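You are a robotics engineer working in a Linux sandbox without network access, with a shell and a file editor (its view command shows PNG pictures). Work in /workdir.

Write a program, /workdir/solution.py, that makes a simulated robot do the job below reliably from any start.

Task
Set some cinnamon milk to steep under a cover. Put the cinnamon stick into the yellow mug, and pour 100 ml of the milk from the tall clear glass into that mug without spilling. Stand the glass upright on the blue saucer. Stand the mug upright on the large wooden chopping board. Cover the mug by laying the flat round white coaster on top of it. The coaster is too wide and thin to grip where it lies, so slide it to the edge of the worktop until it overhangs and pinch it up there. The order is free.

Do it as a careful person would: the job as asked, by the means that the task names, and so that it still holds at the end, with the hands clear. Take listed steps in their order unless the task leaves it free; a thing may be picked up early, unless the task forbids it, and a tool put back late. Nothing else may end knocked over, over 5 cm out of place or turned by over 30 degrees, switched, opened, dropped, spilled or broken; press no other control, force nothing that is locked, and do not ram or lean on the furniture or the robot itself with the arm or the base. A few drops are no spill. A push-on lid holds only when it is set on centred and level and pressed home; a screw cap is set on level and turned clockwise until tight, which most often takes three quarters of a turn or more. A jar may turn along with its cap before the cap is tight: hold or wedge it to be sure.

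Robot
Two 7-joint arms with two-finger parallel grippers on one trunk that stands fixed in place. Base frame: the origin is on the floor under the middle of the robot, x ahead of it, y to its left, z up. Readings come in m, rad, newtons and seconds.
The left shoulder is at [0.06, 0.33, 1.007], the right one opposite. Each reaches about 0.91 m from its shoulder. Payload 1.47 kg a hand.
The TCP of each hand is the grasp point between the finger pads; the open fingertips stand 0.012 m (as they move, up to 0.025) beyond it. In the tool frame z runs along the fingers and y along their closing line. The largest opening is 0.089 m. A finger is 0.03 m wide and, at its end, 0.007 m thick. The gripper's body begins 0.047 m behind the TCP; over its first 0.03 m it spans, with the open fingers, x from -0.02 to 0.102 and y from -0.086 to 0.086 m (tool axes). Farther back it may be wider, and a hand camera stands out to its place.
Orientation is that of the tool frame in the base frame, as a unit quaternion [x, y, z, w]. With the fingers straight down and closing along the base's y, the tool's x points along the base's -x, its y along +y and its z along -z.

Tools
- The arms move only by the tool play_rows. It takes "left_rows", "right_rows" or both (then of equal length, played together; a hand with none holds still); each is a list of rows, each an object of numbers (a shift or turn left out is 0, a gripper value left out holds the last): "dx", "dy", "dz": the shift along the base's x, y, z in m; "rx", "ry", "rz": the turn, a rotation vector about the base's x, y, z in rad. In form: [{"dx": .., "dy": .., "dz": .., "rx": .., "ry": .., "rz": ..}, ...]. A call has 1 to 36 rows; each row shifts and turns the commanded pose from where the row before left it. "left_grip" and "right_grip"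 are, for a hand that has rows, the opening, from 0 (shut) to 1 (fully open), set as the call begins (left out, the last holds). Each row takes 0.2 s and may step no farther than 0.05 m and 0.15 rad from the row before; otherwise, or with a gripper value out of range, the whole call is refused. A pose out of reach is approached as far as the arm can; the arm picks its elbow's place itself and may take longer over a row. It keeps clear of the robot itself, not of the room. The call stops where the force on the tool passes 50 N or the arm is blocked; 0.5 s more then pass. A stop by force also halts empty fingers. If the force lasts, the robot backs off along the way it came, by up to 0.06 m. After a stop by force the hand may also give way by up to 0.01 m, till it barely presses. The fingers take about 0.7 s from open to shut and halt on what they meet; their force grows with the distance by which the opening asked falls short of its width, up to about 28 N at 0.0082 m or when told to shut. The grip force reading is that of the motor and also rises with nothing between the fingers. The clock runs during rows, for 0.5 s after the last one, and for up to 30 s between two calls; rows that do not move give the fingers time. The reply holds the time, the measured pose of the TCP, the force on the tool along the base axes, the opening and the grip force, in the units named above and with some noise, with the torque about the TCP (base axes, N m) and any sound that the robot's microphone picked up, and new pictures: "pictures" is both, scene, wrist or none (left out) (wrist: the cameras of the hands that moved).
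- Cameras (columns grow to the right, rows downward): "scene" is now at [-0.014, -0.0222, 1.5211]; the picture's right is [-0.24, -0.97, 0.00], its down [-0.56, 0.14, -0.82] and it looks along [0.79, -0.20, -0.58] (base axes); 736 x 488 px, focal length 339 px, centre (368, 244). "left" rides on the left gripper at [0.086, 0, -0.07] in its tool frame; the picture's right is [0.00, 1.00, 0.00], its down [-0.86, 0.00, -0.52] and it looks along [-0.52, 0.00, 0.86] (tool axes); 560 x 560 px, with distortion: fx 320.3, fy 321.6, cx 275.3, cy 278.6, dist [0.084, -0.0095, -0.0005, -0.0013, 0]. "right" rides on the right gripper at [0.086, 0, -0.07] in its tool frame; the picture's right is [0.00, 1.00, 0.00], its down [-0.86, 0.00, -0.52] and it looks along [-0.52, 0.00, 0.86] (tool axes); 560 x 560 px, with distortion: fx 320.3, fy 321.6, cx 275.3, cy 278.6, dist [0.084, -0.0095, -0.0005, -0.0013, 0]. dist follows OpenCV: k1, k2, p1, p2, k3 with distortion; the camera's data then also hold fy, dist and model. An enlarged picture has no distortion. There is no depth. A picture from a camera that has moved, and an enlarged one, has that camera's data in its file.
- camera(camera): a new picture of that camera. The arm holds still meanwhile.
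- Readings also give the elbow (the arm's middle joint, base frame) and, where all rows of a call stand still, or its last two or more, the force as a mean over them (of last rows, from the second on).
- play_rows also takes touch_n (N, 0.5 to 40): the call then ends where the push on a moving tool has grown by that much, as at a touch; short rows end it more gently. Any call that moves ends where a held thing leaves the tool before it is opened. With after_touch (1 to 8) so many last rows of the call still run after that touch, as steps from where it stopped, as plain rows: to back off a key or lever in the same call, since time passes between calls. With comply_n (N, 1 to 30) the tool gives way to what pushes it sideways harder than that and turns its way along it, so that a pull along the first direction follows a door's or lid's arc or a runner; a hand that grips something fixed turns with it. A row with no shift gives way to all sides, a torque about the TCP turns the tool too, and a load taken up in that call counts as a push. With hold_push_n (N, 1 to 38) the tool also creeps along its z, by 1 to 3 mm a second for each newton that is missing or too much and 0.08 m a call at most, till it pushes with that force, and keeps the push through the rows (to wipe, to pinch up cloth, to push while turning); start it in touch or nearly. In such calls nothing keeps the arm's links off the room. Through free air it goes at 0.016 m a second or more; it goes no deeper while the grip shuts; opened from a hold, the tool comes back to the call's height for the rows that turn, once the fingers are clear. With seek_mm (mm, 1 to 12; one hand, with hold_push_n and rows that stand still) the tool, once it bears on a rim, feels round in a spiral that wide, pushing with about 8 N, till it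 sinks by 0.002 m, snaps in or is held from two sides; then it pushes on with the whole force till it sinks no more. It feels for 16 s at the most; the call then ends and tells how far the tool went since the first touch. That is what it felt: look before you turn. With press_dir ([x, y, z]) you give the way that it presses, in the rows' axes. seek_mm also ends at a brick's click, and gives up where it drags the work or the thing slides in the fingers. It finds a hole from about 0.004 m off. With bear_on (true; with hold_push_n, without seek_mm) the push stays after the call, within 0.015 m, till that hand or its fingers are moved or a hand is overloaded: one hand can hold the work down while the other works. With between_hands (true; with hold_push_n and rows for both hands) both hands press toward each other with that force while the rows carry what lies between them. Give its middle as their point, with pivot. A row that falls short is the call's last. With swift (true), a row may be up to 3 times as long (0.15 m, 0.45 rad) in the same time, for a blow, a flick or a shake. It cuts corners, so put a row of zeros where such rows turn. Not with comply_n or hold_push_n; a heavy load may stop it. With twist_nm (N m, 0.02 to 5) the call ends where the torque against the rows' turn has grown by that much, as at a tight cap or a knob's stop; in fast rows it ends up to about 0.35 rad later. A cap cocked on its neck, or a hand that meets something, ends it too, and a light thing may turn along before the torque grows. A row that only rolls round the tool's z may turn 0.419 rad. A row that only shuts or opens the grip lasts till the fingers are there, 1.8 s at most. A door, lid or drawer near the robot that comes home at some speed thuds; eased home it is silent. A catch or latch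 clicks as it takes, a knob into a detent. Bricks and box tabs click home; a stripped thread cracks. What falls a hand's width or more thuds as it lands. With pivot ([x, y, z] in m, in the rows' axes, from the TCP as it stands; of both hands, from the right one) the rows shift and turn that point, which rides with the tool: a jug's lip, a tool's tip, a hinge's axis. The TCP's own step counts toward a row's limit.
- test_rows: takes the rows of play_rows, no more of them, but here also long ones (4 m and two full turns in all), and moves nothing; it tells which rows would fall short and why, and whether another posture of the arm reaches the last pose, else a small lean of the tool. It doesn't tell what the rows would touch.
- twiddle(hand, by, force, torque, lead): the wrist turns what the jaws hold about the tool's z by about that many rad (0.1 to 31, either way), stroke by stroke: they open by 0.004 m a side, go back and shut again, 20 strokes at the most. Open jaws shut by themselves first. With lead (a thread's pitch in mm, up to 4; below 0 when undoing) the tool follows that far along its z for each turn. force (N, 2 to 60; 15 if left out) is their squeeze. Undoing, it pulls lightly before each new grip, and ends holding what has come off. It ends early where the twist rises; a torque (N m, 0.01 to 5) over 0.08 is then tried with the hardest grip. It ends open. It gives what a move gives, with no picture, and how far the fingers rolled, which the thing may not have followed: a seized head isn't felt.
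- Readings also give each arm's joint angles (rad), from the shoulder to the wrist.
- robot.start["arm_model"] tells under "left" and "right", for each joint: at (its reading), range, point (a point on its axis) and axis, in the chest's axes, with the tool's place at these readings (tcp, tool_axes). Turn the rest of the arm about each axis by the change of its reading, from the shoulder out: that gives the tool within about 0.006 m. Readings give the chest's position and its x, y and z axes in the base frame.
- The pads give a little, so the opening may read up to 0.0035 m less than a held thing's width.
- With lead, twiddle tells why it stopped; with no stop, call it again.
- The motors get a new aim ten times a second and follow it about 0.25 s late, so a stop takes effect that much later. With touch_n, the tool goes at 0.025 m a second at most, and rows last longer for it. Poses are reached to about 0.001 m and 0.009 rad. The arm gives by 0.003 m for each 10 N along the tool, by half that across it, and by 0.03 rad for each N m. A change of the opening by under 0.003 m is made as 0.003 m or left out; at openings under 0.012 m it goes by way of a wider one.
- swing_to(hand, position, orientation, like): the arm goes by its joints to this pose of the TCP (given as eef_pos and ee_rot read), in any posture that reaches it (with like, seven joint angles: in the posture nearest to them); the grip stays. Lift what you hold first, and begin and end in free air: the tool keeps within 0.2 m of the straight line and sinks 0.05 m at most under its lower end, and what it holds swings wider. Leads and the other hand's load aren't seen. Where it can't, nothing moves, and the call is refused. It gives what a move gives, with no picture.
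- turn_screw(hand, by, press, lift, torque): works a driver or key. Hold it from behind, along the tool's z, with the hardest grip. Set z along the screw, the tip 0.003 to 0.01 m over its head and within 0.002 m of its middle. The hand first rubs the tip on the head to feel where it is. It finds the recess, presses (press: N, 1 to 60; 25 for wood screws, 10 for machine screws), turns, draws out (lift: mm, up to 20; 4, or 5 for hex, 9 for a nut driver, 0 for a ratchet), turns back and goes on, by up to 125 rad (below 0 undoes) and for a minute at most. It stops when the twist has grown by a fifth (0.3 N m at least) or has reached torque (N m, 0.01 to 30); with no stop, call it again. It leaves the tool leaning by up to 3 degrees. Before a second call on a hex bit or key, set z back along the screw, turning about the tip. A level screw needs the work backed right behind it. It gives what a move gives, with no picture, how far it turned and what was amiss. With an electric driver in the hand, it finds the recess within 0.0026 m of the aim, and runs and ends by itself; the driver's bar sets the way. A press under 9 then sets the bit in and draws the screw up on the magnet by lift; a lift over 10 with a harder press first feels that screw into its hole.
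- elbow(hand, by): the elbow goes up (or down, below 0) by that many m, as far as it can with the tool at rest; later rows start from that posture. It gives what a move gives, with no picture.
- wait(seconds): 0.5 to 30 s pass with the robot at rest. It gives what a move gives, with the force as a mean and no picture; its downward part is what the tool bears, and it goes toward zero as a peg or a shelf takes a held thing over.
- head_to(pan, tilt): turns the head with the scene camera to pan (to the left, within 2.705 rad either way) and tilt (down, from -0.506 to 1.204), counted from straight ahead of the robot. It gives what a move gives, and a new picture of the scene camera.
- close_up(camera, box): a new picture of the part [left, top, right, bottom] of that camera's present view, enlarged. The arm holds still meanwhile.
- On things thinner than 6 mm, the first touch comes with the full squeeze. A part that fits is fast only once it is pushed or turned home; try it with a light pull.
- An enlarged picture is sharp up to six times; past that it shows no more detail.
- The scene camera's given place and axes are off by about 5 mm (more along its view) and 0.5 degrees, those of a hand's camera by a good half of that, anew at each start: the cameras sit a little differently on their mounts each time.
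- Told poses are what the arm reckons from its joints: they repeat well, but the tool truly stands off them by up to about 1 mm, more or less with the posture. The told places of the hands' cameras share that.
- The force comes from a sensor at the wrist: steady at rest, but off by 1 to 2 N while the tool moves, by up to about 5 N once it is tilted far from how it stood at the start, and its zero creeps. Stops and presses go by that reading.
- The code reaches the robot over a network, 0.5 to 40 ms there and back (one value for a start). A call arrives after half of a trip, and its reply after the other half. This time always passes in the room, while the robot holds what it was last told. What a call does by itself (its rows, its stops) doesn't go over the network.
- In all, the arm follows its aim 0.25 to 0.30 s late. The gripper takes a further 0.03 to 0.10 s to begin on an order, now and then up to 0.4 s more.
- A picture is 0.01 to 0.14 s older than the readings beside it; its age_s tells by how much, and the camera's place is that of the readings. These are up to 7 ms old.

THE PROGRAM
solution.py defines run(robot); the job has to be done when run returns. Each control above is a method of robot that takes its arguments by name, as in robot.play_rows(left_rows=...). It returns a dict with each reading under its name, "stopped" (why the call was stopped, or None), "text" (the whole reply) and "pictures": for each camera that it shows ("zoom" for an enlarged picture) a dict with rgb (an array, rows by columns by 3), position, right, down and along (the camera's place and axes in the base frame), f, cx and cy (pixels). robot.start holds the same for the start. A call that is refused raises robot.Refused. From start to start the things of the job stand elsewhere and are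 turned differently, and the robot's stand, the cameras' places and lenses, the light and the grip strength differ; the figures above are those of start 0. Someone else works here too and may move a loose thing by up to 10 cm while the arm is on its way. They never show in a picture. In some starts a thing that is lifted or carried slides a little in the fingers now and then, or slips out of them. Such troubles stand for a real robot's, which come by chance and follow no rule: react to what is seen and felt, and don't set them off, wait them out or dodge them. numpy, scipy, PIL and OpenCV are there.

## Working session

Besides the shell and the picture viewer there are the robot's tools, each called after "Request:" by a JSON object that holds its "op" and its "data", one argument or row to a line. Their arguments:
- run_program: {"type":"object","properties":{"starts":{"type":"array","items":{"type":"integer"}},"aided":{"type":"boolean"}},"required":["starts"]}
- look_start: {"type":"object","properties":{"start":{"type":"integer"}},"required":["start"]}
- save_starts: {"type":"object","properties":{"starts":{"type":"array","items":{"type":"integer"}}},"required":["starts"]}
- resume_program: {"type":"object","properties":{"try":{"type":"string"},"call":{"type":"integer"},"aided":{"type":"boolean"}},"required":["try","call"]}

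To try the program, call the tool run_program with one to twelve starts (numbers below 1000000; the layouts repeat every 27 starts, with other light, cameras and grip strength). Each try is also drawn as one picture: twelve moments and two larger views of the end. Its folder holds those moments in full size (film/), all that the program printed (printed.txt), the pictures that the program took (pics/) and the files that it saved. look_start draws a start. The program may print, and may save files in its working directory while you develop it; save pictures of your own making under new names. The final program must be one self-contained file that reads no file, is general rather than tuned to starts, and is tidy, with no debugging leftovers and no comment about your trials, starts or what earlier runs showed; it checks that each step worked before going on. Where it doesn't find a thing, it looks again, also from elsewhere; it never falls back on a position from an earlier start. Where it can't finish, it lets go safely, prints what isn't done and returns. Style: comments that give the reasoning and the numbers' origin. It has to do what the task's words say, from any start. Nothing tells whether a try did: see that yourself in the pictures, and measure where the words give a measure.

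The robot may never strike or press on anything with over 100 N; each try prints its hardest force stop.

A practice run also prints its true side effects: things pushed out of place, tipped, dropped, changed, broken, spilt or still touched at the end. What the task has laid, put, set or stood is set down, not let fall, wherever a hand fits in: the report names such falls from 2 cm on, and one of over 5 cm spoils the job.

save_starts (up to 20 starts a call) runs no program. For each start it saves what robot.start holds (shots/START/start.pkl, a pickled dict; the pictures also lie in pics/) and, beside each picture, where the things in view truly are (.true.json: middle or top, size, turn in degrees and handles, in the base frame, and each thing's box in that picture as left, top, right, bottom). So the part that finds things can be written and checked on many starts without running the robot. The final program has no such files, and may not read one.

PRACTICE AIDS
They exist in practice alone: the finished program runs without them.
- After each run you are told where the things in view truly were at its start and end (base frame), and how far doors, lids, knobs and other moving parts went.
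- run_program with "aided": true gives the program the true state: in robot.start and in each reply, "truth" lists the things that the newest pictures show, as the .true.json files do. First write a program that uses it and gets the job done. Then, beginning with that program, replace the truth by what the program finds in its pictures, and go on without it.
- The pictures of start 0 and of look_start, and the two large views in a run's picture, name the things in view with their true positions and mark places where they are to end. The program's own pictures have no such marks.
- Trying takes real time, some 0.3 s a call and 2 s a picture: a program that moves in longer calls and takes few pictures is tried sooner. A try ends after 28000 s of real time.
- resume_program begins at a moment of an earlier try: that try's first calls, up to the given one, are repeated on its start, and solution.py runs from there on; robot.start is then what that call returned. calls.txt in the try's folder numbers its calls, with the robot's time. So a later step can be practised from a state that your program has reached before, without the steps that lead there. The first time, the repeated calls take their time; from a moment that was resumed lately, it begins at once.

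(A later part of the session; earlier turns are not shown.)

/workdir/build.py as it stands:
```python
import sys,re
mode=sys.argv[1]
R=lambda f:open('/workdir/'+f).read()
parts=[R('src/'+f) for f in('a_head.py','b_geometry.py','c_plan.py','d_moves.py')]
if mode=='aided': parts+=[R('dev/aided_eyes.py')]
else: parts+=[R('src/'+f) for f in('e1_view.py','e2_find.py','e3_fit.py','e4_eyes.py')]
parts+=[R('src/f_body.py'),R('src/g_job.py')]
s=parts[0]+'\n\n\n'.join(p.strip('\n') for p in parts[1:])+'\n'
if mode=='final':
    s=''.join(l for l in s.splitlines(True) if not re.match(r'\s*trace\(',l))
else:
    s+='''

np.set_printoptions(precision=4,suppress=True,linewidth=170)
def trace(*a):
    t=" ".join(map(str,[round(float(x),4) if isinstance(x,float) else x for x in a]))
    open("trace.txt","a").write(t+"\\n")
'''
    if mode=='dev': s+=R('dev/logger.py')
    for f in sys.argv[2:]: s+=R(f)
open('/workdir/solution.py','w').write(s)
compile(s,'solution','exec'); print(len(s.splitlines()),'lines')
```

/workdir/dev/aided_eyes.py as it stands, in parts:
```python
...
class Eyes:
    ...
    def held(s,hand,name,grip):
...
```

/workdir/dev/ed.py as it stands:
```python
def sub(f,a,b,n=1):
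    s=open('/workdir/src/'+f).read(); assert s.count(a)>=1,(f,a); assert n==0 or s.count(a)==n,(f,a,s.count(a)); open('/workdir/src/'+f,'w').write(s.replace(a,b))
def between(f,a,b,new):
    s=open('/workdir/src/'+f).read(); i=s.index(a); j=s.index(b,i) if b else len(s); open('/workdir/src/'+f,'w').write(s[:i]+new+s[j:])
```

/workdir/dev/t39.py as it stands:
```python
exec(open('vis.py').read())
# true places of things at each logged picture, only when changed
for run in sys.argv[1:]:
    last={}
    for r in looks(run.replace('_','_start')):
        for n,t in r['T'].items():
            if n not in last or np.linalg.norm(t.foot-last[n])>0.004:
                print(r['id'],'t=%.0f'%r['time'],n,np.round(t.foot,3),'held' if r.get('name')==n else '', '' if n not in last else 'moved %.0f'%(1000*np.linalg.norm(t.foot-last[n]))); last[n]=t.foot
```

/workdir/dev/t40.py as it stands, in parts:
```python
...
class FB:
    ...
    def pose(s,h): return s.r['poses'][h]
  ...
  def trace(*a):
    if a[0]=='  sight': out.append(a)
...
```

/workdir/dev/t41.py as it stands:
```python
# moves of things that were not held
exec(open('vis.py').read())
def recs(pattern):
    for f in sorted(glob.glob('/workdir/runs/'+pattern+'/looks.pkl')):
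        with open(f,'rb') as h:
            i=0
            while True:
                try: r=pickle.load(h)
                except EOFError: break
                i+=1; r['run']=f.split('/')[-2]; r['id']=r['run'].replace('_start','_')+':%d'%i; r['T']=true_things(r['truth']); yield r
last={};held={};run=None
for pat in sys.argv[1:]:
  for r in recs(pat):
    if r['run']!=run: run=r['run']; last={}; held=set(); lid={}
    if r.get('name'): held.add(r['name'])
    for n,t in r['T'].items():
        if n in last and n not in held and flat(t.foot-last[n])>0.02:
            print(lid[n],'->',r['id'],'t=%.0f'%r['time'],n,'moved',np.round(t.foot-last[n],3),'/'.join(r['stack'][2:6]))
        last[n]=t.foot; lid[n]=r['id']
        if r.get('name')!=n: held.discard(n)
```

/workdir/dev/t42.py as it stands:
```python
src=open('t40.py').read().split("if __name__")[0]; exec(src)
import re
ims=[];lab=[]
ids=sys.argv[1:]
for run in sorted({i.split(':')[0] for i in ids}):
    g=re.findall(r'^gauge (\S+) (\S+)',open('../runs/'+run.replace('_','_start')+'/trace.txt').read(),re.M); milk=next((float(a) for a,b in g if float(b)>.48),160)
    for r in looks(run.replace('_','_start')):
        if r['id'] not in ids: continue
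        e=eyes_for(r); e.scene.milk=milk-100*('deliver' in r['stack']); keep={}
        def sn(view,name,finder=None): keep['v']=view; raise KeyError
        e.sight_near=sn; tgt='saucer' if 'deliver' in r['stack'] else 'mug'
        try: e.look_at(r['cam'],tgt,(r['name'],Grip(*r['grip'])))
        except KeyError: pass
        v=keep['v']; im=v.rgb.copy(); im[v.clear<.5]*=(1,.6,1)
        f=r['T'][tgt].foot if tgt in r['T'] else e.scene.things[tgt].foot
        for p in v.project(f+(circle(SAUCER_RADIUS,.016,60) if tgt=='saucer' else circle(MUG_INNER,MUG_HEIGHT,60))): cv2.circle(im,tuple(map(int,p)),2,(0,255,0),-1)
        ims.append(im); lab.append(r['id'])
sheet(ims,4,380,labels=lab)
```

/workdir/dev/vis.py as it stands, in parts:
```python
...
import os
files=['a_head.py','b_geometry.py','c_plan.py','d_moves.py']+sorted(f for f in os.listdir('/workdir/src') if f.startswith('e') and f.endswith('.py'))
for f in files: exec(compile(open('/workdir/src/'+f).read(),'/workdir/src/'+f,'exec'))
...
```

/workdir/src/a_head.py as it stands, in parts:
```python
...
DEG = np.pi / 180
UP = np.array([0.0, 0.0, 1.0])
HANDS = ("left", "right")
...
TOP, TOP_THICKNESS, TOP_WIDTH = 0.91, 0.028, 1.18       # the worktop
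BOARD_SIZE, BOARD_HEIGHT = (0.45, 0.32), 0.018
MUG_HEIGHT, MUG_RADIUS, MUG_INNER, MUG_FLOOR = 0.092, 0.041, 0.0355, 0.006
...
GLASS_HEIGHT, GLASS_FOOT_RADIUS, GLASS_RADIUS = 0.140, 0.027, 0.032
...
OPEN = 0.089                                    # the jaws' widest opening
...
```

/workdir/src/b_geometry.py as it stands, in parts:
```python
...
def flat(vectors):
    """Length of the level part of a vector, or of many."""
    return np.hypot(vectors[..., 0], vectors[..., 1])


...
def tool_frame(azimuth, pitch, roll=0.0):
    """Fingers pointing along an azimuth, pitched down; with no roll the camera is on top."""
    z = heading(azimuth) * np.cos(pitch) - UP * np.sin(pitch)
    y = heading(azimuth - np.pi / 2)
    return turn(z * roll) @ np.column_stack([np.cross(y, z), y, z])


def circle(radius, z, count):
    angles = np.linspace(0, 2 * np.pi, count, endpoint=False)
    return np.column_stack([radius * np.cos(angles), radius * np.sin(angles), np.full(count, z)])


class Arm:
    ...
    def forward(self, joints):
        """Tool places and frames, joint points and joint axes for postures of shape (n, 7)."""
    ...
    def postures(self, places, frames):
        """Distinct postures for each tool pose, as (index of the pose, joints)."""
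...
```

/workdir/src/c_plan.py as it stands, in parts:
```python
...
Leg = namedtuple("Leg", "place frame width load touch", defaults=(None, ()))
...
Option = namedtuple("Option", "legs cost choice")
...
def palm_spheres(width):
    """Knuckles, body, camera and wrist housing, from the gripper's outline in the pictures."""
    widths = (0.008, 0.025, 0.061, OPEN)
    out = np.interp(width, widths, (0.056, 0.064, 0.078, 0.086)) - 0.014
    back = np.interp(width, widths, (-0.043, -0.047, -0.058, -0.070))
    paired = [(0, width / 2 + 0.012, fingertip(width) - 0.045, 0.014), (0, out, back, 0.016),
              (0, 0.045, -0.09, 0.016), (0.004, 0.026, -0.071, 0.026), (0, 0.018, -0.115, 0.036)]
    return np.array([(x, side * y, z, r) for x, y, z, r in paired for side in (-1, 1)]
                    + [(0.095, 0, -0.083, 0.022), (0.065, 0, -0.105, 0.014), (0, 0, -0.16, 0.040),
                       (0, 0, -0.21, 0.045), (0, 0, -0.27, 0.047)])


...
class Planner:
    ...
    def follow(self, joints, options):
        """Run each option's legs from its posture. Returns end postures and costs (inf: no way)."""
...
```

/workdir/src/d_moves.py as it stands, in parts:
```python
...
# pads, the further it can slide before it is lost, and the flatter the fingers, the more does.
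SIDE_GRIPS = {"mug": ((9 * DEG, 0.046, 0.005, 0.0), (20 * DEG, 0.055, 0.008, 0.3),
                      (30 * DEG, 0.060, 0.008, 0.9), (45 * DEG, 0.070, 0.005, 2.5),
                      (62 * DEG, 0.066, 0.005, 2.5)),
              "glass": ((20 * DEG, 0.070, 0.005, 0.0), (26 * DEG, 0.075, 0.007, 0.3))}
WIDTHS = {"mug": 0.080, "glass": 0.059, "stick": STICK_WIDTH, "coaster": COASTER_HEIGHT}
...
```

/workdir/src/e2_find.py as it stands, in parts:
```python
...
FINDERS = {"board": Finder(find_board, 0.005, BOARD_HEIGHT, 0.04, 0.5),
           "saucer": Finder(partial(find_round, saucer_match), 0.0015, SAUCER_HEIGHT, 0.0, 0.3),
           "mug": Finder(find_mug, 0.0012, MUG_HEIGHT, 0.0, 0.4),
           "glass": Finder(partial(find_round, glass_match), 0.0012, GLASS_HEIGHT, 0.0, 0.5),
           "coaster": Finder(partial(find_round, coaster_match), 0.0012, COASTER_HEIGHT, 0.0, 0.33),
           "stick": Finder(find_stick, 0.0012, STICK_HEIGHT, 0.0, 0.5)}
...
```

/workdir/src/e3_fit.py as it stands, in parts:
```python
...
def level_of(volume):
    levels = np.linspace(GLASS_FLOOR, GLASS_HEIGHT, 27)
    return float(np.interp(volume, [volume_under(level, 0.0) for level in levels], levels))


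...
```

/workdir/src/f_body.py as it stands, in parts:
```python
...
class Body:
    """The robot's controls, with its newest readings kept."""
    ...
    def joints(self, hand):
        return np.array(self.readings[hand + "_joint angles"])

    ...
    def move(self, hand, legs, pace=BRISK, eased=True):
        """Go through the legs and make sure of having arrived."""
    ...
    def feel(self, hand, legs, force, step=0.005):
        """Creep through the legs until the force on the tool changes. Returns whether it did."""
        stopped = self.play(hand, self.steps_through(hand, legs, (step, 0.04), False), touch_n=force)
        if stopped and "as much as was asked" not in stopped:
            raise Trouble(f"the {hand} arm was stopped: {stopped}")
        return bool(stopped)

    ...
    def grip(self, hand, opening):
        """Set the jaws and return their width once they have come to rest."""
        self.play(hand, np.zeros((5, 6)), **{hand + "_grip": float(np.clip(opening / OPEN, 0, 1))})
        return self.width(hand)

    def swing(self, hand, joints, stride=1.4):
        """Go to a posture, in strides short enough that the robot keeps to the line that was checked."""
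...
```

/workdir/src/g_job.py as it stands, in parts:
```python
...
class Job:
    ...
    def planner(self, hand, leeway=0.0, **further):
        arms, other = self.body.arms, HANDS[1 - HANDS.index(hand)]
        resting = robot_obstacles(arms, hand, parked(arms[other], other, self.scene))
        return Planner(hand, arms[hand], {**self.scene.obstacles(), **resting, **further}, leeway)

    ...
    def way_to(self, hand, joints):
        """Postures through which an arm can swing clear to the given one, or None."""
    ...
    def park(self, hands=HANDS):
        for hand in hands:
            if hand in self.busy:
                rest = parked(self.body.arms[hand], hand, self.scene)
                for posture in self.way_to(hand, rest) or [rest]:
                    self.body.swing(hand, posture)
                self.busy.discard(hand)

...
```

```bash
cd /workdir; cat > dev/x_touch.py <<'E'

Body.call=_call
def run(robot):
    j=Job(robot); b=j.body; j.park(); h='right'; arm=b.arms[h]
    top=TOP+BOARD_HEIGHT
    b.grip(h,0.0)
    first=True
    todo=[(0,r,0.16) for r in (0,-15,-30,-45,-60,-75,-90)]+[(12,-90,0.16),(0,-90,0.06),(0,-90,0.075),(0,-90,0.09),(0,-90,0.11),(0,-90,0.22),(0,-90,0.28),(0,-45,0.28),(12,-45,0.16),(0,0,0.28)]
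    todo+=[(-10,0,d) for d in (0.10,0.12,0.14,0.16,0.19,0.22,0.26)]+[(0,r,0.16) for r in (15,30,45,60,90)]
    for pitch,roll,d in todo:
            place=np.array([0.49+d,-0.09,top+0.12]); frame=tool_frame(0.0,pitch*DEG,roll*DEG)
            if first:
                _,Q=arm.postures(place[None]+UP*0.1+np.array([0.0,0,0]),frame[None]); pl=j.planner(h)
                legs=[Leg(place,frame,0),Leg(place,tool_frame(0,0,-90*DEG),0),Leg(place,tool_frame(0,0,0),0),Leg(place,tool_frame(0,0,60*DEG),0)]
                _,c=pl.follow(Q,[Option(legs,0,{})]*len(Q)); print(c); q=Q[np.argmin(c)]
                for p in j.way_to(h,q): b.swing(h,p)
                first=False
            try:
                b.move(h,[Leg(place,frame,OPEN)])
                t=b.feel(h,[Leg(place-UP*0.11,frame,OPEN)],2.5,0.004)
                _,_,pts,ax=arm.forward(b.joints(h)[None])
                print(pitch,roll,d,t,'tcp height %.4f'%(b.pose(h)[0][2]-top),b.readings[h+'_force'],b.readings[h+'_ft_torque'],'wrist',np.round(pts[0,5],3),np.round(pts[0,6],3))
                b.move(h,[Leg(place,frame,OPEN)])
            except Trouble as e: print(pitch,roll,d,e)
E
python build.py dev dev/x_touch.py
```

```text
2324 lines
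```

Request:
{"op": "run_program", "data": {
  "starts": [8],
  "aided": true
}}

```text
start 8: the program ran to its end; ended at 180 s after 82 calls; force stops 0; side effects: none; picture: runs/030_start8/film.png
truly, at the start (base frame, m): cinnamon stick middle [0.689, 0.166, 0.915], turned 107.0 degrees; yellow mug middle [0.713, 0.329, 0.956], turned 87.0 degrees; tall glass middle [0.709, 0.621, 0.98], turned -25.0 degrees; saucer middle [0.547, 0.577, 0.919], turned 136.0 degrees; large chopping board top [0.715, -0.085, 0.928], turned 0.0 degrees; coaster middle [0.582, 0.248, 0.913], turned -96.0 degrees
truly, at the end (base frame, m): cinnamon stick middle [0.689, 0.166, 0.915], turned 107.0 degrees; yellow mug middle [0.713, 0.329, 0.956], turned 87.0 degrees; tall glass middle [0.709, 0.621, 0.98], turned -25.0 degrees; saucer middle [0.547, 0.577, 0.919], turned 136.0 degrees; large chopping board top [0.742, -0.082, 0.928], turned -2.0 degrees; coaster middle [0.582, 0.248, 0.913], turned -96.0 degrees; large chopping board middle [0.742, -0.082, 0.919], turned -2.0 degrees
4] [0.01, -0.05, 0.04] wrist [ 0.354 -0.039  0.933] [ 0.451 -0.091  0.987]
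0 -90 0.22 the right arm was stopped: stopped in row 8 (right hand): the arm was blocked (forearm on something outside); the commanded pose is now the measured one
0 -90 0.28 the right arm was stopped: stopped in row 7 (right hand): the arm was blocked (forearm on something outside); the commanded pose is now the measured one
0 -45 0.28 the right arm was stopped: stopped in row 11 (right hand): the arm was blocked (forearm on something outside); the commanded pose is now the measured one
12 -45 0.16 True tcp height 0.0319 [-0.5, 0.0, -0.1] [0.01, -0.03, 0.0] wrist [ 0.405 -0.017  0.995] [ 0.503 -0.091  0.992]
0 0 0.28 the right arm was stopped: stopped in row 11 (right hand): the arm was blocked (forearm on something outside); the commanded pose is now the measured one
-10 0 0.1 the right arm fell short
-10 0 0.12 True tcp height 0.0711 [-0.3, -0.3, -0.2] [0.01, -0.03, 0.04] wrist [ 0.363 -0.017  0.981] [ 0.462 -0.09   0.973]
-10 0 0.14 True tcp height 0.0743 [-0.6, -0.2, 0.0] [0.0, 0.02, 0.03] wrist [ 0.384 -0.016  0.974] [ 0.482 -0.091  0.976]
-10 0 0.16 True tcp height 0.0731 [-0.5, -0.5, -0.3] [0.0, -0.02, 0.06] wrist [ 0.404 -0.015  0.98 ] [ 0.501 -0.091  0.979]
-10 0 0.16 the right arm was stopped: stopped in row 2 (right hand): the arm was blocked; the commanded pose is now the measured one
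-10 0 0.19 the right arm was stopped: stopped in row 2 (right hand): the arm was blocked (forearm on something outside); the commanded pose is now the measured one
-10 0 0.22 the right arm was stopped: stopped in row 5 (right hand): the arm was blocked (forearm on something outside); the commanded pose is now the measured one
-10 0 0.26 the right arm was stopped: stopped in row 3 (right hand): the arm was blocked (forearm on something outside); the commanded pose is now the measured one
0 15 0.16 True tcp height 0.0568 [-0.3, -0.3, -0.2] [0.01, -0.02, 0.05] wrist [ 0.403 -0.015  0.997] [ 0.5   -0.09   0.985]
0 30 0.16 True tcp height 0.0552 [-0.5, -0.3, 0.4] [0.02, 0.03, 0.04] wrist [ 0.404 -0.014  0.994] [ 0.5   -0.09   0.983]
0 45 0.16 True tcp height 0.0496 [-0.3, -0.3, 0.2] [0.02, 0.03, 0.04] wrist [ 0.403 -0.013  0.988] [ 0.499 -0.089  0.978]
0 60 0.16 True tcp height 0.0501 [-0.3, -0.3, -0.2] [0.02, -0.06, 0.05] wrist [ 0.403 -0.014  0.988] [ 0.5   -0.089  0.978]
0 90 0.16 True tcp height 0.0515 [0.1, 0.4, 0.2] [0.03, -0.03, -0.04] wrist [ 0.403 -0.015  0.991] [ 0.499 -0.09   0.98 ]
```

```bash
cd /workdir; cut -c1-200 runs/030_start8/printed.txt | head -24
```

```text
[   inf    inf 1.2299    inf 0.1682    inf 0.4813 0.1573    inf    inf    inf]
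0 0 0.16 True tcp height 0.0548 [-0.2, -0.2, -0.1] [0.0, 0.0, 0.04] wrist [ 0.402 -0.029  0.941] [ 0.5   -0.092  0.983]
0 -15 0.16 True tcp height 0.0571 [0.0, -0.1, -0.4] [0.01, -0.05, 0.01] wrist [ 0.403 -0.031  0.939] [ 0.5   -0.091  0.985]
0 -30 0.16 True tcp height 0.0554 [0.0, -0.3, -0.2] [0.01, -0.02, 0.04] wrist [ 0.402 -0.034  0.934] [ 0.499 -0.091  0.983]
0 -45 0.16 True tcp height 0.0497 [-0.4, -0.2, 0.4] [-0.01, 0.06, 0.03] wrist [ 0.403 -0.032  0.928] [ 0.5   -0.089  0.978]
0 -60 0.16 True tcp height 0.0510 [-0.3, -0.4, -0.1] [0.01, -0.03, 0.07] wrist [ 0.403 -0.033  0.928] [ 0.5   -0.09   0.978]
0 -75 0.16 True tcp height 0.0517 [-0.5, -0.3, 0.8] [-0.03, 0.08, 0.02] wrist [ 0.403 -0.033  0.93 ] [ 0.5  -0.09  0.98]
0 -90 0.16 True tcp height 0.0514 [-0.1, -0.1, -0.2] [0.01, -0.03, 0.02] wrist [ 0.403 -0.034  0.929] [ 0.5  -0.09  0.98]
12 -90 0.16 True tcp height 0.0422 [0.0, -0.4, -0.4] [0.02, -0.05, 0.06] wrist [ 0.399 -0.03   0.977] [ 0.504 -0.091  1.002]
0 -90 0.06 False tcp height 0.1058 [-0.2, -0.2, -0.5] [0.01, -0.07, 0.03] wrist [ 0.303 -0.044  0.977] [ 0.401 -0.092  1.035]
0 -90 0.075 False tcp height 0.0942 [-0.3, 0.0, -0.5] [0.01, -0.07, 0.0] wrist [ 0.319 -0.043  0.964] [ 0.416 -0.092  1.022]
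0 -90 0.09 False tcp height 0.0787 [-0.2, -0.2, -0.4] [0.01, -0.05, 0.03] wrist [ 0.333 -0.041  0.955] [ 0.431 -0.092  1.009]
0 -90 0.11 False tcp height 0.0588 [-0.3, -0.2, -0.4] [0.01, -0.05, 0.04] wrist [ 0.354 -0.039  0.933] [ 0.451 -0.091  0.987]
0 -90 0.22 the right arm was stopped: stopped in row 8 (right hand): the arm was blocked (forearm on something outside); the commanded pose is now the measured one
0 -90 0.28 the right arm was stopped: stopped in row 7 (right hand): the arm was blocked (forearm on something outside); the commanded pose is now the measured one
0 -45 0.28 the right arm was stopped: stopped in row 11 (right hand): the arm was blocked (forearm on something outside); the commanded pose is now the measured one
12 -45 0.16 True tcp height 0.0319 [-0.5, 0.0, -0.1] [0.01, -0.03, 0.0] wrist [ 0.405 -0.017  0.995] [ 0.503 -0.091  0.992]
0 0 0.28 the right arm was stopped: stopped in row 11 (right hand): the arm was blocked (forearm on something outside); the commanded pose is now the measured one
-10 0 0.1 the right arm fell short
-10 0 0.12 True tcp height 0.0711 [-0.3, -0.3, -0.2] [0.01, -0.03, 0.04] wrist [ 0.363 -0.017  0.981] [ 0.462 -0.09   0.973]
-10 0 0.14 True tcp height 0.0743 [-0.6, -0.2, 0.0] [0.0, 0.02, 0.03] wrist [ 0.384 -0.016  0.974] [ 0.482 -0.091  0.976]
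-10 0 0.16 True tcp height 0.0731 [-0.5, -0.5, -0.3] [0.0, -0.02, 0.06] wrist [ 0.404 -0.015  0.98 ] [ 0.501 -0.091  0.979]
-10 0 0.16 the right arm was stopped: stopped in row 2 (right hand): the arm was blocked; the commanded pose is now the measured one
-10 0 0.19 the right arm was stopped: stopped in row 2 (right hand): the arm was blocked (forearm on something outside); the commanded pose is now the measured one
```

```bash
cd /workdir/dev; export OMP_NUM_THREADS=1; cat > /tmp/e2.py <<'E'
from ed import *
f='c_plan.py'
sub(f,'''    """Knuckles, body, camera and wrist housing, from the gripper's outline in the pictures."""''','''    """Knuckles, body, the boss under it, camera and wrist housing, from pictures and touches."""''')
sub(f,'''              (0, 0.045, -0.09, 0.016), (0.004, 0.026, -0.071, 0.026), (0, 0.018, -0.115, 0.036)]''','''              (0, 0.045, -0.09, 0.016), (0.004, 0.026, -0.071, 0.026), (0, 0.018, -0.115, 0.036),
              (-0.041, 0.004, -0.097, 0.016)]''')
f='d_moves.py'
between(f,'SIDE_GRIPS = {','              "glass": ((20','''SIDE_GRIPS = {"mug": ((12 * DEG, 0.048, 0.007, 0.0), (20 * DEG, 0.055, 0.008, 1.0),
                      (30 * DEG, 0.060, 0.008, 1.6), (45 * DEG, 0.070, 0.005, 3.2),
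                      (62 * DEG, 0.066, 0.005, 3.2)),
''')
E
PYTHONPATH=. python /tmp/e2.py; sed -i 's/s.log.append(.%s %s%.1f%s.%(label,p.hand\[0\],p.cost,.\*.\*(b>30)))/s.log.append("%s %s%.1f%s%s"%(label,p.hand[0],p.cost,"*"*(b>30),"@%.0f"%(p.choice["pitch"]\/DEG) if label=="mug" else ""))/' plansim.py; grep -n '@' plansim.py | head -3
(python plansim.py $(for i in $(seq 0 2 26); do echo $i:0; done) > ps0a.txt 2>&1 &) ; python plansim.py $(for i in $(seq 1 2 26); do echo $i:0; done) > ps0b.txt 2>&1; sleep 20; sort -n ps0a.txt ps0b.txt
```

```text
26:                if s.way_to(p.hand,p.first): s.log.append("%s %s%.1f%s%s"%(label,p.hand[0],p.cost,"*"*(b>30),"@%.0f"%(p.choice["pitch"]/DEG) if label=="mug" else "")); return p
0:0 OK   mug r2.5*@20 | stick r1.1 | pour r2.7 | slide r2.3 | cover r1.6 11s
1:0 OK   mug r2.6*@20 | stick r1.1 | pour l2.5* | slide l1.4 | cover r1.0 17s
2:0 OK   mug r2.4@20 | stick l1.3 | pour l1.8 | slide l1.3 | cover r0.9 8s
3:0 OK   mug l2.6@12 | stick r1.4 | pour l1.8 | slide l1.4 | cover r1.1 7s
4:0 OK   mug l2.1@20 | stick l1.1 | pour l1.8 | slide l1.3 | cover r0.9 7s
5:0 OK   mug l3.5@12 | stick l1.3 | pour l2.6 | slide l1.2 | cover l0.9 8s
6:0 OK   mug r3.1@12 | stick r1.7 | pour r1.9 | slide r1.3 | cover r1.0 11s
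7:0 OK   mug r2.4@20 | stick l1.1 | pour l1.8 | slide l1.3 | cover r0.9 8s
8:0 OK   mug l3.0@12 | stick l1.2 | pour l1.9 | slide l1.4 | cover r1.1 7s
9:0 OK   mug r2.4@20 | stick l2.3 | pour l1.9 | slide l1.4 | cover r1.0 7s
10:0 OK   mug l4.3@12 | stick l1.3 | pour l2.6 | slide l1.2 | cover l0.8 8s
11:0 OK   mug r2.4@20 | stick l1.0 | pour l1.8 | slide l1.4 | cover r1.0 7s
12:0 OK   mug l4.1@12 | stick l1.3 | pour l2.6 | slide l1.3 | cover l0.9 8s
13:0 OK   mug r2.4@20 | stick l1.0 | pour l1.8 | slide l1.3 | cover r0.9 8s
14:0 OK   mug l2.6@12 | stick l1.2 | pour l1.9 | slide l1.4 | cover r1.1 7s
15:0 OK   mug r2.4@20 | stick l1.1 | pour l1.8 | slide l1.4 | cover r1.1 7s
16:0 OK   mug l2.9@12 | stick l1.2 | pour l1.9 | slide l1.5 | cover r1.1 7s
17:0 OK   mug l4.3@12 | stick l1.4 | pour l2.6 | slide l1.2 | cover l0.8 8s
18:0 OK   mug r3.5@12 | stick r1.9 | pour r1.8 | slide r2.2 | cover r1.7 7s
19:0 OK   mug l4.4*@62 | stick NONE | pour l1.9 | stick l1.0 | slide l1.6 | cover r1.3 7s
20:0 OK   mug r2.4@20 | stick r1.1 | pour l1.8 | slide l1.3 | cover r0.9 8s
21:0 OK   mug r3.1@12 | stick r1.1 | pour r1.9 | slide r2.2 | cover r1.2 9s
22:0 OK   mug l2.5@12 | stick l1.3 | pour l1.9 | slide l1.5 | cover r1.1 8s
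23:0 OK   mug r2.6@12 | stick r1.4 | pour r1.9 | slide r2.1 | cover r1.2 9s
24:0 OK   mug r3.9@12 | stick r1.1 | pour l2.5 | slide l1.3 | cover r1.0 8s
25:0 OK   mug l2.0@20 | stick l1.0 | pour l1.9 | slide l1.5 | cover r1.1 8s
26:0 OK   mug l3.5@12 | stick l1.4 | pour l2.6 | slide l1.2 | cover l0.8 8s
```

```bash
cd /workdir/dev; export OMP_NUM_THREADS=1; python t39.py 027_2 | grep -i "saucer\|glass"; grep -B3 "sight saucer" ../runs/027_start2/trace.txt | grep "PIC\|saucer" | cut -c1-130 | tail -42
```

```text
027_2:1 t=10 glass [0.697 0.536 0.91 ]  
027_2:1 t=10 saucer [0.641 0.365 0.91 ]  
027_2:38 t=203 glass [0.697 0.537 0.929] held moved 19
027_2:39 t=228 glass [0.632 0.015 0.954] held moved 527
027_2:41 t=234 glass [0.635 0.007 0.972] held moved 20
027_2:43 t=256 glass [0.635 0.016 0.954] held moved 20
027_2:44 t=272 glass [0.641 0.35  0.943] held moved 334
027_2:46 t=274 glass [0.65  0.377 0.943] held moved 28
027_2:48 t=283 glass [0.65  0.377 0.916]  moved 27
027_2:54 t=303 glass [0.65  0.377 0.936] held moved 20
027_2:55 t=304 glass [0.641 0.364 0.936] held moved 16
027_2:57 t=314 glass [0.641 0.365 0.916]  moved 20
  sight saucer 0.3283 0.0233 [ 0.5322 -0.4676  0.    ] 0.91
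  sight saucer 0.3587 0.0242 [ 0.568  -0.4431  0.    ] 0.91
  sight saucer 0.935 0.0247 [0.6323 0.3679 0.    ] 0.91
  sight saucer 0.9334 0.0244 [0.6311 0.3674 0.    ] 0.91
PIC 9 left survey/look_out/look_round/hand_views t=23.5
  sight saucer 0.914 0.0041 [0.6408 0.3597 0.    ] 0.91
PIC 10 right survey/look_out/look_round/hand_views t=33.9
  sight saucer 0.9165 0.0044 [0.6399 0.3615 0.    ] 0.91
  sight saucer 0.2488 0.0241 [ 0.5651 -0.4619  0.    ] 0.91
  sight saucer 0.2855 0.0221 [ 0.4814 -0.4442  0.    ] 0.91
  sight saucer 0.9233 0.0247 [0.6323 0.368  0.    ] 0.91
  sight saucer 0.9201 0.0244 [0.631  0.3675 0.    ] 0.91
PIC 28 right survey/look_out/look_round/hand_views t=132.5
  sight saucer 0.9051 0.0038 [0.64   0.3618 0.    ] 0.91
PIC 35 left advance/pour_milk/pick_vessel/reach/find/look_at/hand_views t=192.8
  sight saucer 0.5336 0.0042 [0.6445 0.3482 0.    ] 0.91
PIC 44 left advance/pour_milk/deliver/convey/secure/regard/seat/hand_views t=271.9
PIC 45 left advance/pour_milk/deliver/moved/look_at/hand_views t=271.9
  sight saucer 0.5687 0.0022 [0.6502 0.3761 0.    ] 0.91
PIC 46 left advance/pour_milk/deliver/convey/secure/regard/seat/hand_views t=274.2
PIC 47 left advance/pour_milk/deliver/moved/look_at/hand_views t=274.2
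  sight saucer 0.845 0.0023 [0.6399 0.3669 0.    ] 0.91
PIC 48 left advance/pour_milk/deliver/stand/find/look_at/hand_views t=283.4
  sight saucer 0.6875 0.0029 [0.6409 0.365  0.    ] 0.91
PIC 50 left advance/glass_to_saucer/pick_vessel/reach/look_round/hand_views t=289.6
  sight saucer 0.7877 0.0034 [0.6406 0.3643 0.    ] 0.91
PIC 51 left advance/glass_to_saucer/pick_vessel/reach/find/look_at/hand_views t=292.4
  sight saucer 0.7195 0.0029 [0.6413 0.3639 0.    ] 0.91
PIC 55 left advance/glass_to_saucer/deliver/convey/secure/regard/seat/hand_views t=304.4
PIC 56 left advance/glass_to_saucer/deliver/moved/look_at/hand_views t=304.4
  sight saucer 0.8878 0.0022 [0.6396 0.366  0.    ] 0.91
PIC 57 left advance/glass_to_saucer/deliver/stand/find/look_at/hand_views t=313.5
  sight saucer 0.7096 0.0029 [0.6414 0.3639 0.    ] 0.91
PIC 61 right advance/slide_coaster/look_out/look_round/hand_views t=347.1
  sight saucer 0.7911 0.0067 [0.6375 0.358  0.    ] 0.91
  sight saucer 0.2495 0.0234 [ 0.5346 -0.4692  0.    ] 0.91
  sight saucer 0.3055 0.0221 [ 0.4808 -0.4446  0.    ] 0.91
  sight saucer 0.7786 0.0247 [0.6322 0.3678 0.    ] 0.91
  sight saucer 0.7733 0.0244 [0.6312 0.3674 0.    ] 0.91
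PIC 73 right survey/look_out/look_round/hand_views t=408.6
  sight saucer 0.7652 0.0038 [0.6394 0.3616 0.    ] 0.91
```

```bash
cd /workdir/dev; export OMP_NUM_THREADS=1; cat > t43.py <<'E'
# errors of logged sightings against the truth
exec(open('t41.py').read().split('last={}')[0])
import re
rows=[]
for pat in sys.argv[1:]:
  for d in sorted(glob.glob('/workdir/runs/'+pat)):
    R={int(r['id'].split(':')[1]):(r['T'],r['cam'],r['stack'],r['id']) for r in recs(d.split('/')[-1])}
    cur=None; known={}
    for l in open(d+'/trace.txt'):
        if l.startswith('PIC'): cur=int(l.split()[1]); known.update(R[cur][0])
        m=re.match(r'  sight (\w+) (\S+) (\S+) \[\s*(\S+)\s+(\S+)',l)
        if m and cur and R[cur][1] in HANDS and 'moved' not in R[cur][2]:
            n=m[1]; 
            if n in known: rows.append((n,float(m[2]),float(m[3]),1000*flat(np.array([float(m[4]),float(m[5])])-known[n].foot[:2]),R[cur][3],R[cur][2][-3]))
pickle.dump(rows,open('t43.pkl','wb'))
for n in FINDERS:
    print(n)
    for lo in np.arange(0.3,1,0.1):
        S=[r for r in rows if r[0]==n and lo<=r[1]<lo+0.1 and r[2]<0.02]
        if S: e=np.array([r[3] for r in S]); print('  %.1f n=%d med %.0f'%(lo,len(e),np.median(e)),' worst:',' '.join('%s(%.0f/%.0f)'%(r[4],r[3],1000*r[2]) for r in sorted(S,key=lambda r:-r[3])[:4]))
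E
python t43.py '025_start*' '027_start[01234789]*'
```

```text
board
  0.3 n=1 med 113  worst: 027_7:35(113/18)
  0.4 n=1 med 169  worst: 027_2:57(169/13)
  0.5 n=3 med 10  worst: 027_10:40(65/5) 027_7:49(10/20) 027_10:117(5/4)
  0.6 n=7 med 35  worst: 027_9:21(97/6) 027_7:13(35/8) 027_9:22(35/4) 027_9:30(35/5)
  0.7 n=25 med 5  worst: 027_10:121(35/10) 025_4:32(11/15) 027_7:37(11/12) 027_10:29(10/4)
  0.8 n=30 med 5  worst: 027_7:54(24/11) 025_4:77(22/10) 025_4:63(16/4) 025_1:37(14/4)
  0.9 n=16 med 7  worst: 025_0:46(21/4) 027_10:42(12/5) 027_10:47(12/5) 027_7:18(12/5)
saucer
  0.3 n=2 med 471  worst: 027_10:117(940/5) 025_4:49(2/4)
  0.5 n=6 med 4  worst: 027_2:35(17/4) 025_2:19(17/4) 027_8:9(4/6) 025_1:10(3/7)
  0.6 n=17 med 1  worst: 025_0:18(4/7) 027_3:9(3/5) 025_0:41(2/3) 027_7:38(2/3)
  0.7 n=30 med 2  worst: 025_1:20(13/20) 027_9:10(12/7) 025_2:35(9/7) 027_2:61(8/7)
  0.8 n=8 med 2  worst: 025_1:12(6/10) 027_3:40(3/4) 025_4:65(2/4) 025_1:34(2/6)
  0.9 n=17 med 3  worst: 027_8:24(7/9) 027_7:10(7/6) 025_2:9(5/4) 027_2:9(5/4)
mug
  0.3 n=4 med 415  worst: 027_8:86(447/9) 027_9:53(422/7) 025_4:89(408/11) 027_7:66(309/6)
  0.5 n=2 med 2  worst: 027_8:21(3/6) 027_3:21(2/3)
  0.6 n=7 med 4  worst: 027_8:57(7/8) 027_9:30(6/4) 027_9:23(4/4) 027_8:44(4/8)
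  0.7 n=21 med 3  worst: 025_4:31(7/10) 027_10:105(7/8) 027_7:53(6/6) 027_10:14(4/3)
  0.8 n=51 med 2  worst: 027_8:74(6/7) 027_10:11(6/4) 025_4:66(5/6) 027_10:42(5/4)
  0.9 n=17 med 2  worst: 027_8:56(4/5) 025_2:45(3/4) 027_2:30(3/5) 025_0:17(3/6)
glass
  0.3 n=4 med 360  worst: 025_2:9(382/3) 027_2:9(381/3) 027_8:9(339/3) 027_3:9(293/4)
  0.4 n=2 med 527  worst: 027_10:67(618/3) 027_8:54(436/3)
  0.5 n=5 med 2  worst: 027_3:10(9/9) 027_8:44(3/3) 027_2:51(2/4) 027_7:35(1/4)
  0.6 n=31 med 3  worst: 025_0:19(11/13) 027_9:10(10/5) 027_8:11(10/8) 027_10:30(9/9)
  0.7 n=37 med 2  worst: 027_2:28(8/6) 027_10:12(8/8) 027_10:28(7/8) 027_8:21(6/6)
  0.8 n=21 med 2  worst: 025_4:10(5/4) 025_0:28(5/3) 025_4:11(4/3) 025_4:75(3/4)
coaster
  0.3 n=12 med 2  worst: 027_7:35(7/9) 027_7:55(7/6) 025_4:48(6/6) 027_3:44(4/5)
  0.4 n=17 med 2  worst: 027_8:70(5/9) 027_8:76(4/6) 025_4:78(3/5) 025_4:32(2/6)
  0.5 n=16 med 2  worst: 027_2:63(5/5) 027_7:37(3/6) 027_2:28(2/4) 027_2:48(2/7)
  0.6 n=26 med 2  worst: 027_7:10(4/3) 027_7:11(4/3) 027_10:11(4/3) 025_0:62(4/3)
  0.7 n=25 med 1  worst: 027_9:10(4/3) 025_0:49(4/4) 025_0:47(3/3) 027_10:117(3/3)
  0.8 n=3 med 1  worst: 027_3:55(1/4) 025_1:53(1/4) 025_4:89(1/4)
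  0.9 n=1 med 2  worst: 027_8:87(2/4)
stick
  0.3 n=1 med 6  worst: 027_10:37(6/4)
  0.4 n=1 med 5  worst: 025_1:20(5/11)
  0.5 n=1 med 7  worst: 027_3:10(7/3)
  0.7 n=2 med 5  worst: 027_9:18(10/4) 025_0:17(1/4)
  0.8 n=18 med 2  worst: 025_2:35(7/7) 025_2:45(7/8) 027_8:29(5/5) 025_2:9(5/4)
  0.9 n=37 med 1  worst: 025_0:27(8/12) 027_9:10(6/4) 025_0:20(5/7) 027_3:9(5/3)
```

```bash
cd /workdir/dev; export OMP_NUM_THREADS=1; cat > /tmp/e3.py <<'E'
from ed import *
f='e4_eyes.py'
between(f,'''            # The mug hides what is behind it.''','''            ring, up = circle(''','''            # The mug hides what is behind it. So does the milk, whose surface stays level as the
            # glass tips; 0.008 more takes in its gleam on the wall, and 20 ml more than reckoned.
            radius, height = ((MUG_RADIUS, MUG_HEIGHT) if held[0] == "mug"
                              else (GLASS_RADIUS + 0.008, level_of(scene.milk) + 0.008))
''')
E
PYTHONPATH=. python /tmp/e3.py; python t40.py '02[1567]_start*' | sort -k2,5 -s | grep "glass ->"
```

```text
021_0:25 glass -> mug  score 0.47 raw err 6 prior err 3 change 5
021_0:71 glass -> mug  score 0.38 raw err None prior err None change None
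021_0:90 glass -> mug  score 0.33 raw err None prior err None change None
021_0:113 glass -> mug  score 0.50 raw err None prior err None change 3
021_0:132 glass -> mug  score 0.41 raw err None prior err None change 91
021_0:151 glass -> mug  score 0.36 raw err None prior err None change None
021_0:177 glass -> mug  score 0.47 raw err None prior err None change 2
021_4:23 glass -> mug  score 0.64 raw err 2 prior err 0 change 2
025_0:34 glass -> mug  score 0.36 raw err 14 prior err 3 change None
025_1:27 glass -> mug  score 0.34 raw err 4 prior err 1 change None
025_2:24 glass -> mug  score 0.83 raw err 1 prior err 1 change 1
025_4:24 glass -> mug  score 0.51 raw err 2 prior err 1 change 3
025_4:37 glass -> mug  score 0.47 raw err 4 prior err 2 change 2
027_10:54 glass -> mug  score 0.62 raw err 3 prior err 5 change 2
027_10:75 glass -> mug  score 0.66 raw err 2 prior err 3 change 2
027_10:93 glass -> mug  score 0.62 raw err 5 prior err 2 change 0
027_2:40 glass -> mug  score 0.62 raw err 1 prior err 1 change 2
027_3:28 glass -> mug  score 0.56 raw err 5 prior err 2 change 7
027_7:29 glass -> mug  score 0.46 raw err 9 prior err 2 change 10
027_7:43 glass -> mug  score 0.50 raw err 8 prior err 1 change 9
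027_8:40 glass -> mug  score 0.67 raw err 0 prior err 2 change 2
027_8:62 glass -> mug  score 0.33 raw err 4 prior err 4 change None
027_9:37 glass -> mug  score 0.62 raw err 2 prior err 5 change 8
027_10:56 glass -> mug knee score 0.23 raw err 204 prior err 3 change None
027_10:77 glass -> mug knee score 0.26 raw err 157 prior err 2 change None
027_10:95 glass -> mug knee score 0.25 raw err 84 prior err 2 change None
027_2:42 glass -> mug knee score 0.63 raw err 1 prior err 1 change 2
027_3:30 glass -> mug knee score 0.50 raw err 3 prior err 5 change 5
027_7:31 glass -> mug knee score 0.42 raw err 4 prior err 9 change 8
027_7:45 glass -> mug knee score 0.14 raw err 1 prior err 7 change None
027_8:66 glass -> mug knee score 0.50 raw err 2 prior err 4 change 2
027_9:39 glass -> mug knee score 0.62 raw err 1 prior err 2 change 2
021_0:189 glass -> saucer  score 0.23 raw err 7 prior err 1 change None
021_4:35 glass -> saucer  score 0.33 raw err 15 prior err 2 change None
025_0:40 glass -> saucer  score 0.08 raw err 4 prior err 4 change None
025_1:31 glass -> saucer  score 0.21 raw err 3 prior err 3 change None
025_2:28 glass -> saucer  score 0.25 raw err 11 prior err 17 change None
025_4:28 glass -> saucer  score 0.08 raw err 3 prior err 2 change None
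025_4:41 glass -> saucer  score 0.11 raw err 1 prior err 1 change None
025_4:43 glass -> saucer  score 0.51 raw err 4 prior err 25 change 0
025_4:45 glass -> saucer  score 0.14 raw err 4 prior err 4 change None
027_10:80 glass -> saucer  score 0.68 raw err 1 prior err 2 change 0
027_10:82 glass -> saucer  score 0.89 raw err None prior err None change 47
027_10:84 glass -> saucer  score 0.57 raw err 1 prior err 5 change 0
027_10:98 glass -> saucer  score 0.25 raw err 2 prior err 1 change None
027_2:45 glass -> saucer  score 0.09 raw err 13 prior err 17 change None
027_2:47 glass -> saucer  score 0.26 raw err 2 prior err 14 change None
027_2:56 glass -> saucer  score 0.10 raw err 5 prior err 1 change None
027_3:33 glass -> saucer  score 0.38 raw err 4 prior err 4 change None
027_3:35 glass -> saucer  score 0.88 raw err 4 prior err 33 change 29
027_3:37 glass -> saucer  score 0.38 raw err 4 prior err 4 change None
027_6:75 glass -> saucer  score 0.21 raw err 3 prior err 3 change None
027_7:34 glass -> saucer  score 0.45 raw err 3 prior err 4 change None
027_7:48 glass -> saucer  score 0.21 raw err 2 prior err 2 change None
027_8:69 glass -> saucer  score 0.29 raw err 2 prior err 1 change None
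027_9:42 glass -> saucer  score 0.11 raw err 2 prior err 2 change None
```

```bash
cd /workdir/dev; export OMP_NUM_THREADS=1; python t42.py 021_0:71 021_0:132 025_0:34 025_1:27 027_8:62 027_7:29 027_7:31 027_7:45 027_10:95 027_8:66 027_3:30 027_9:39
```

```text
(no output)
```

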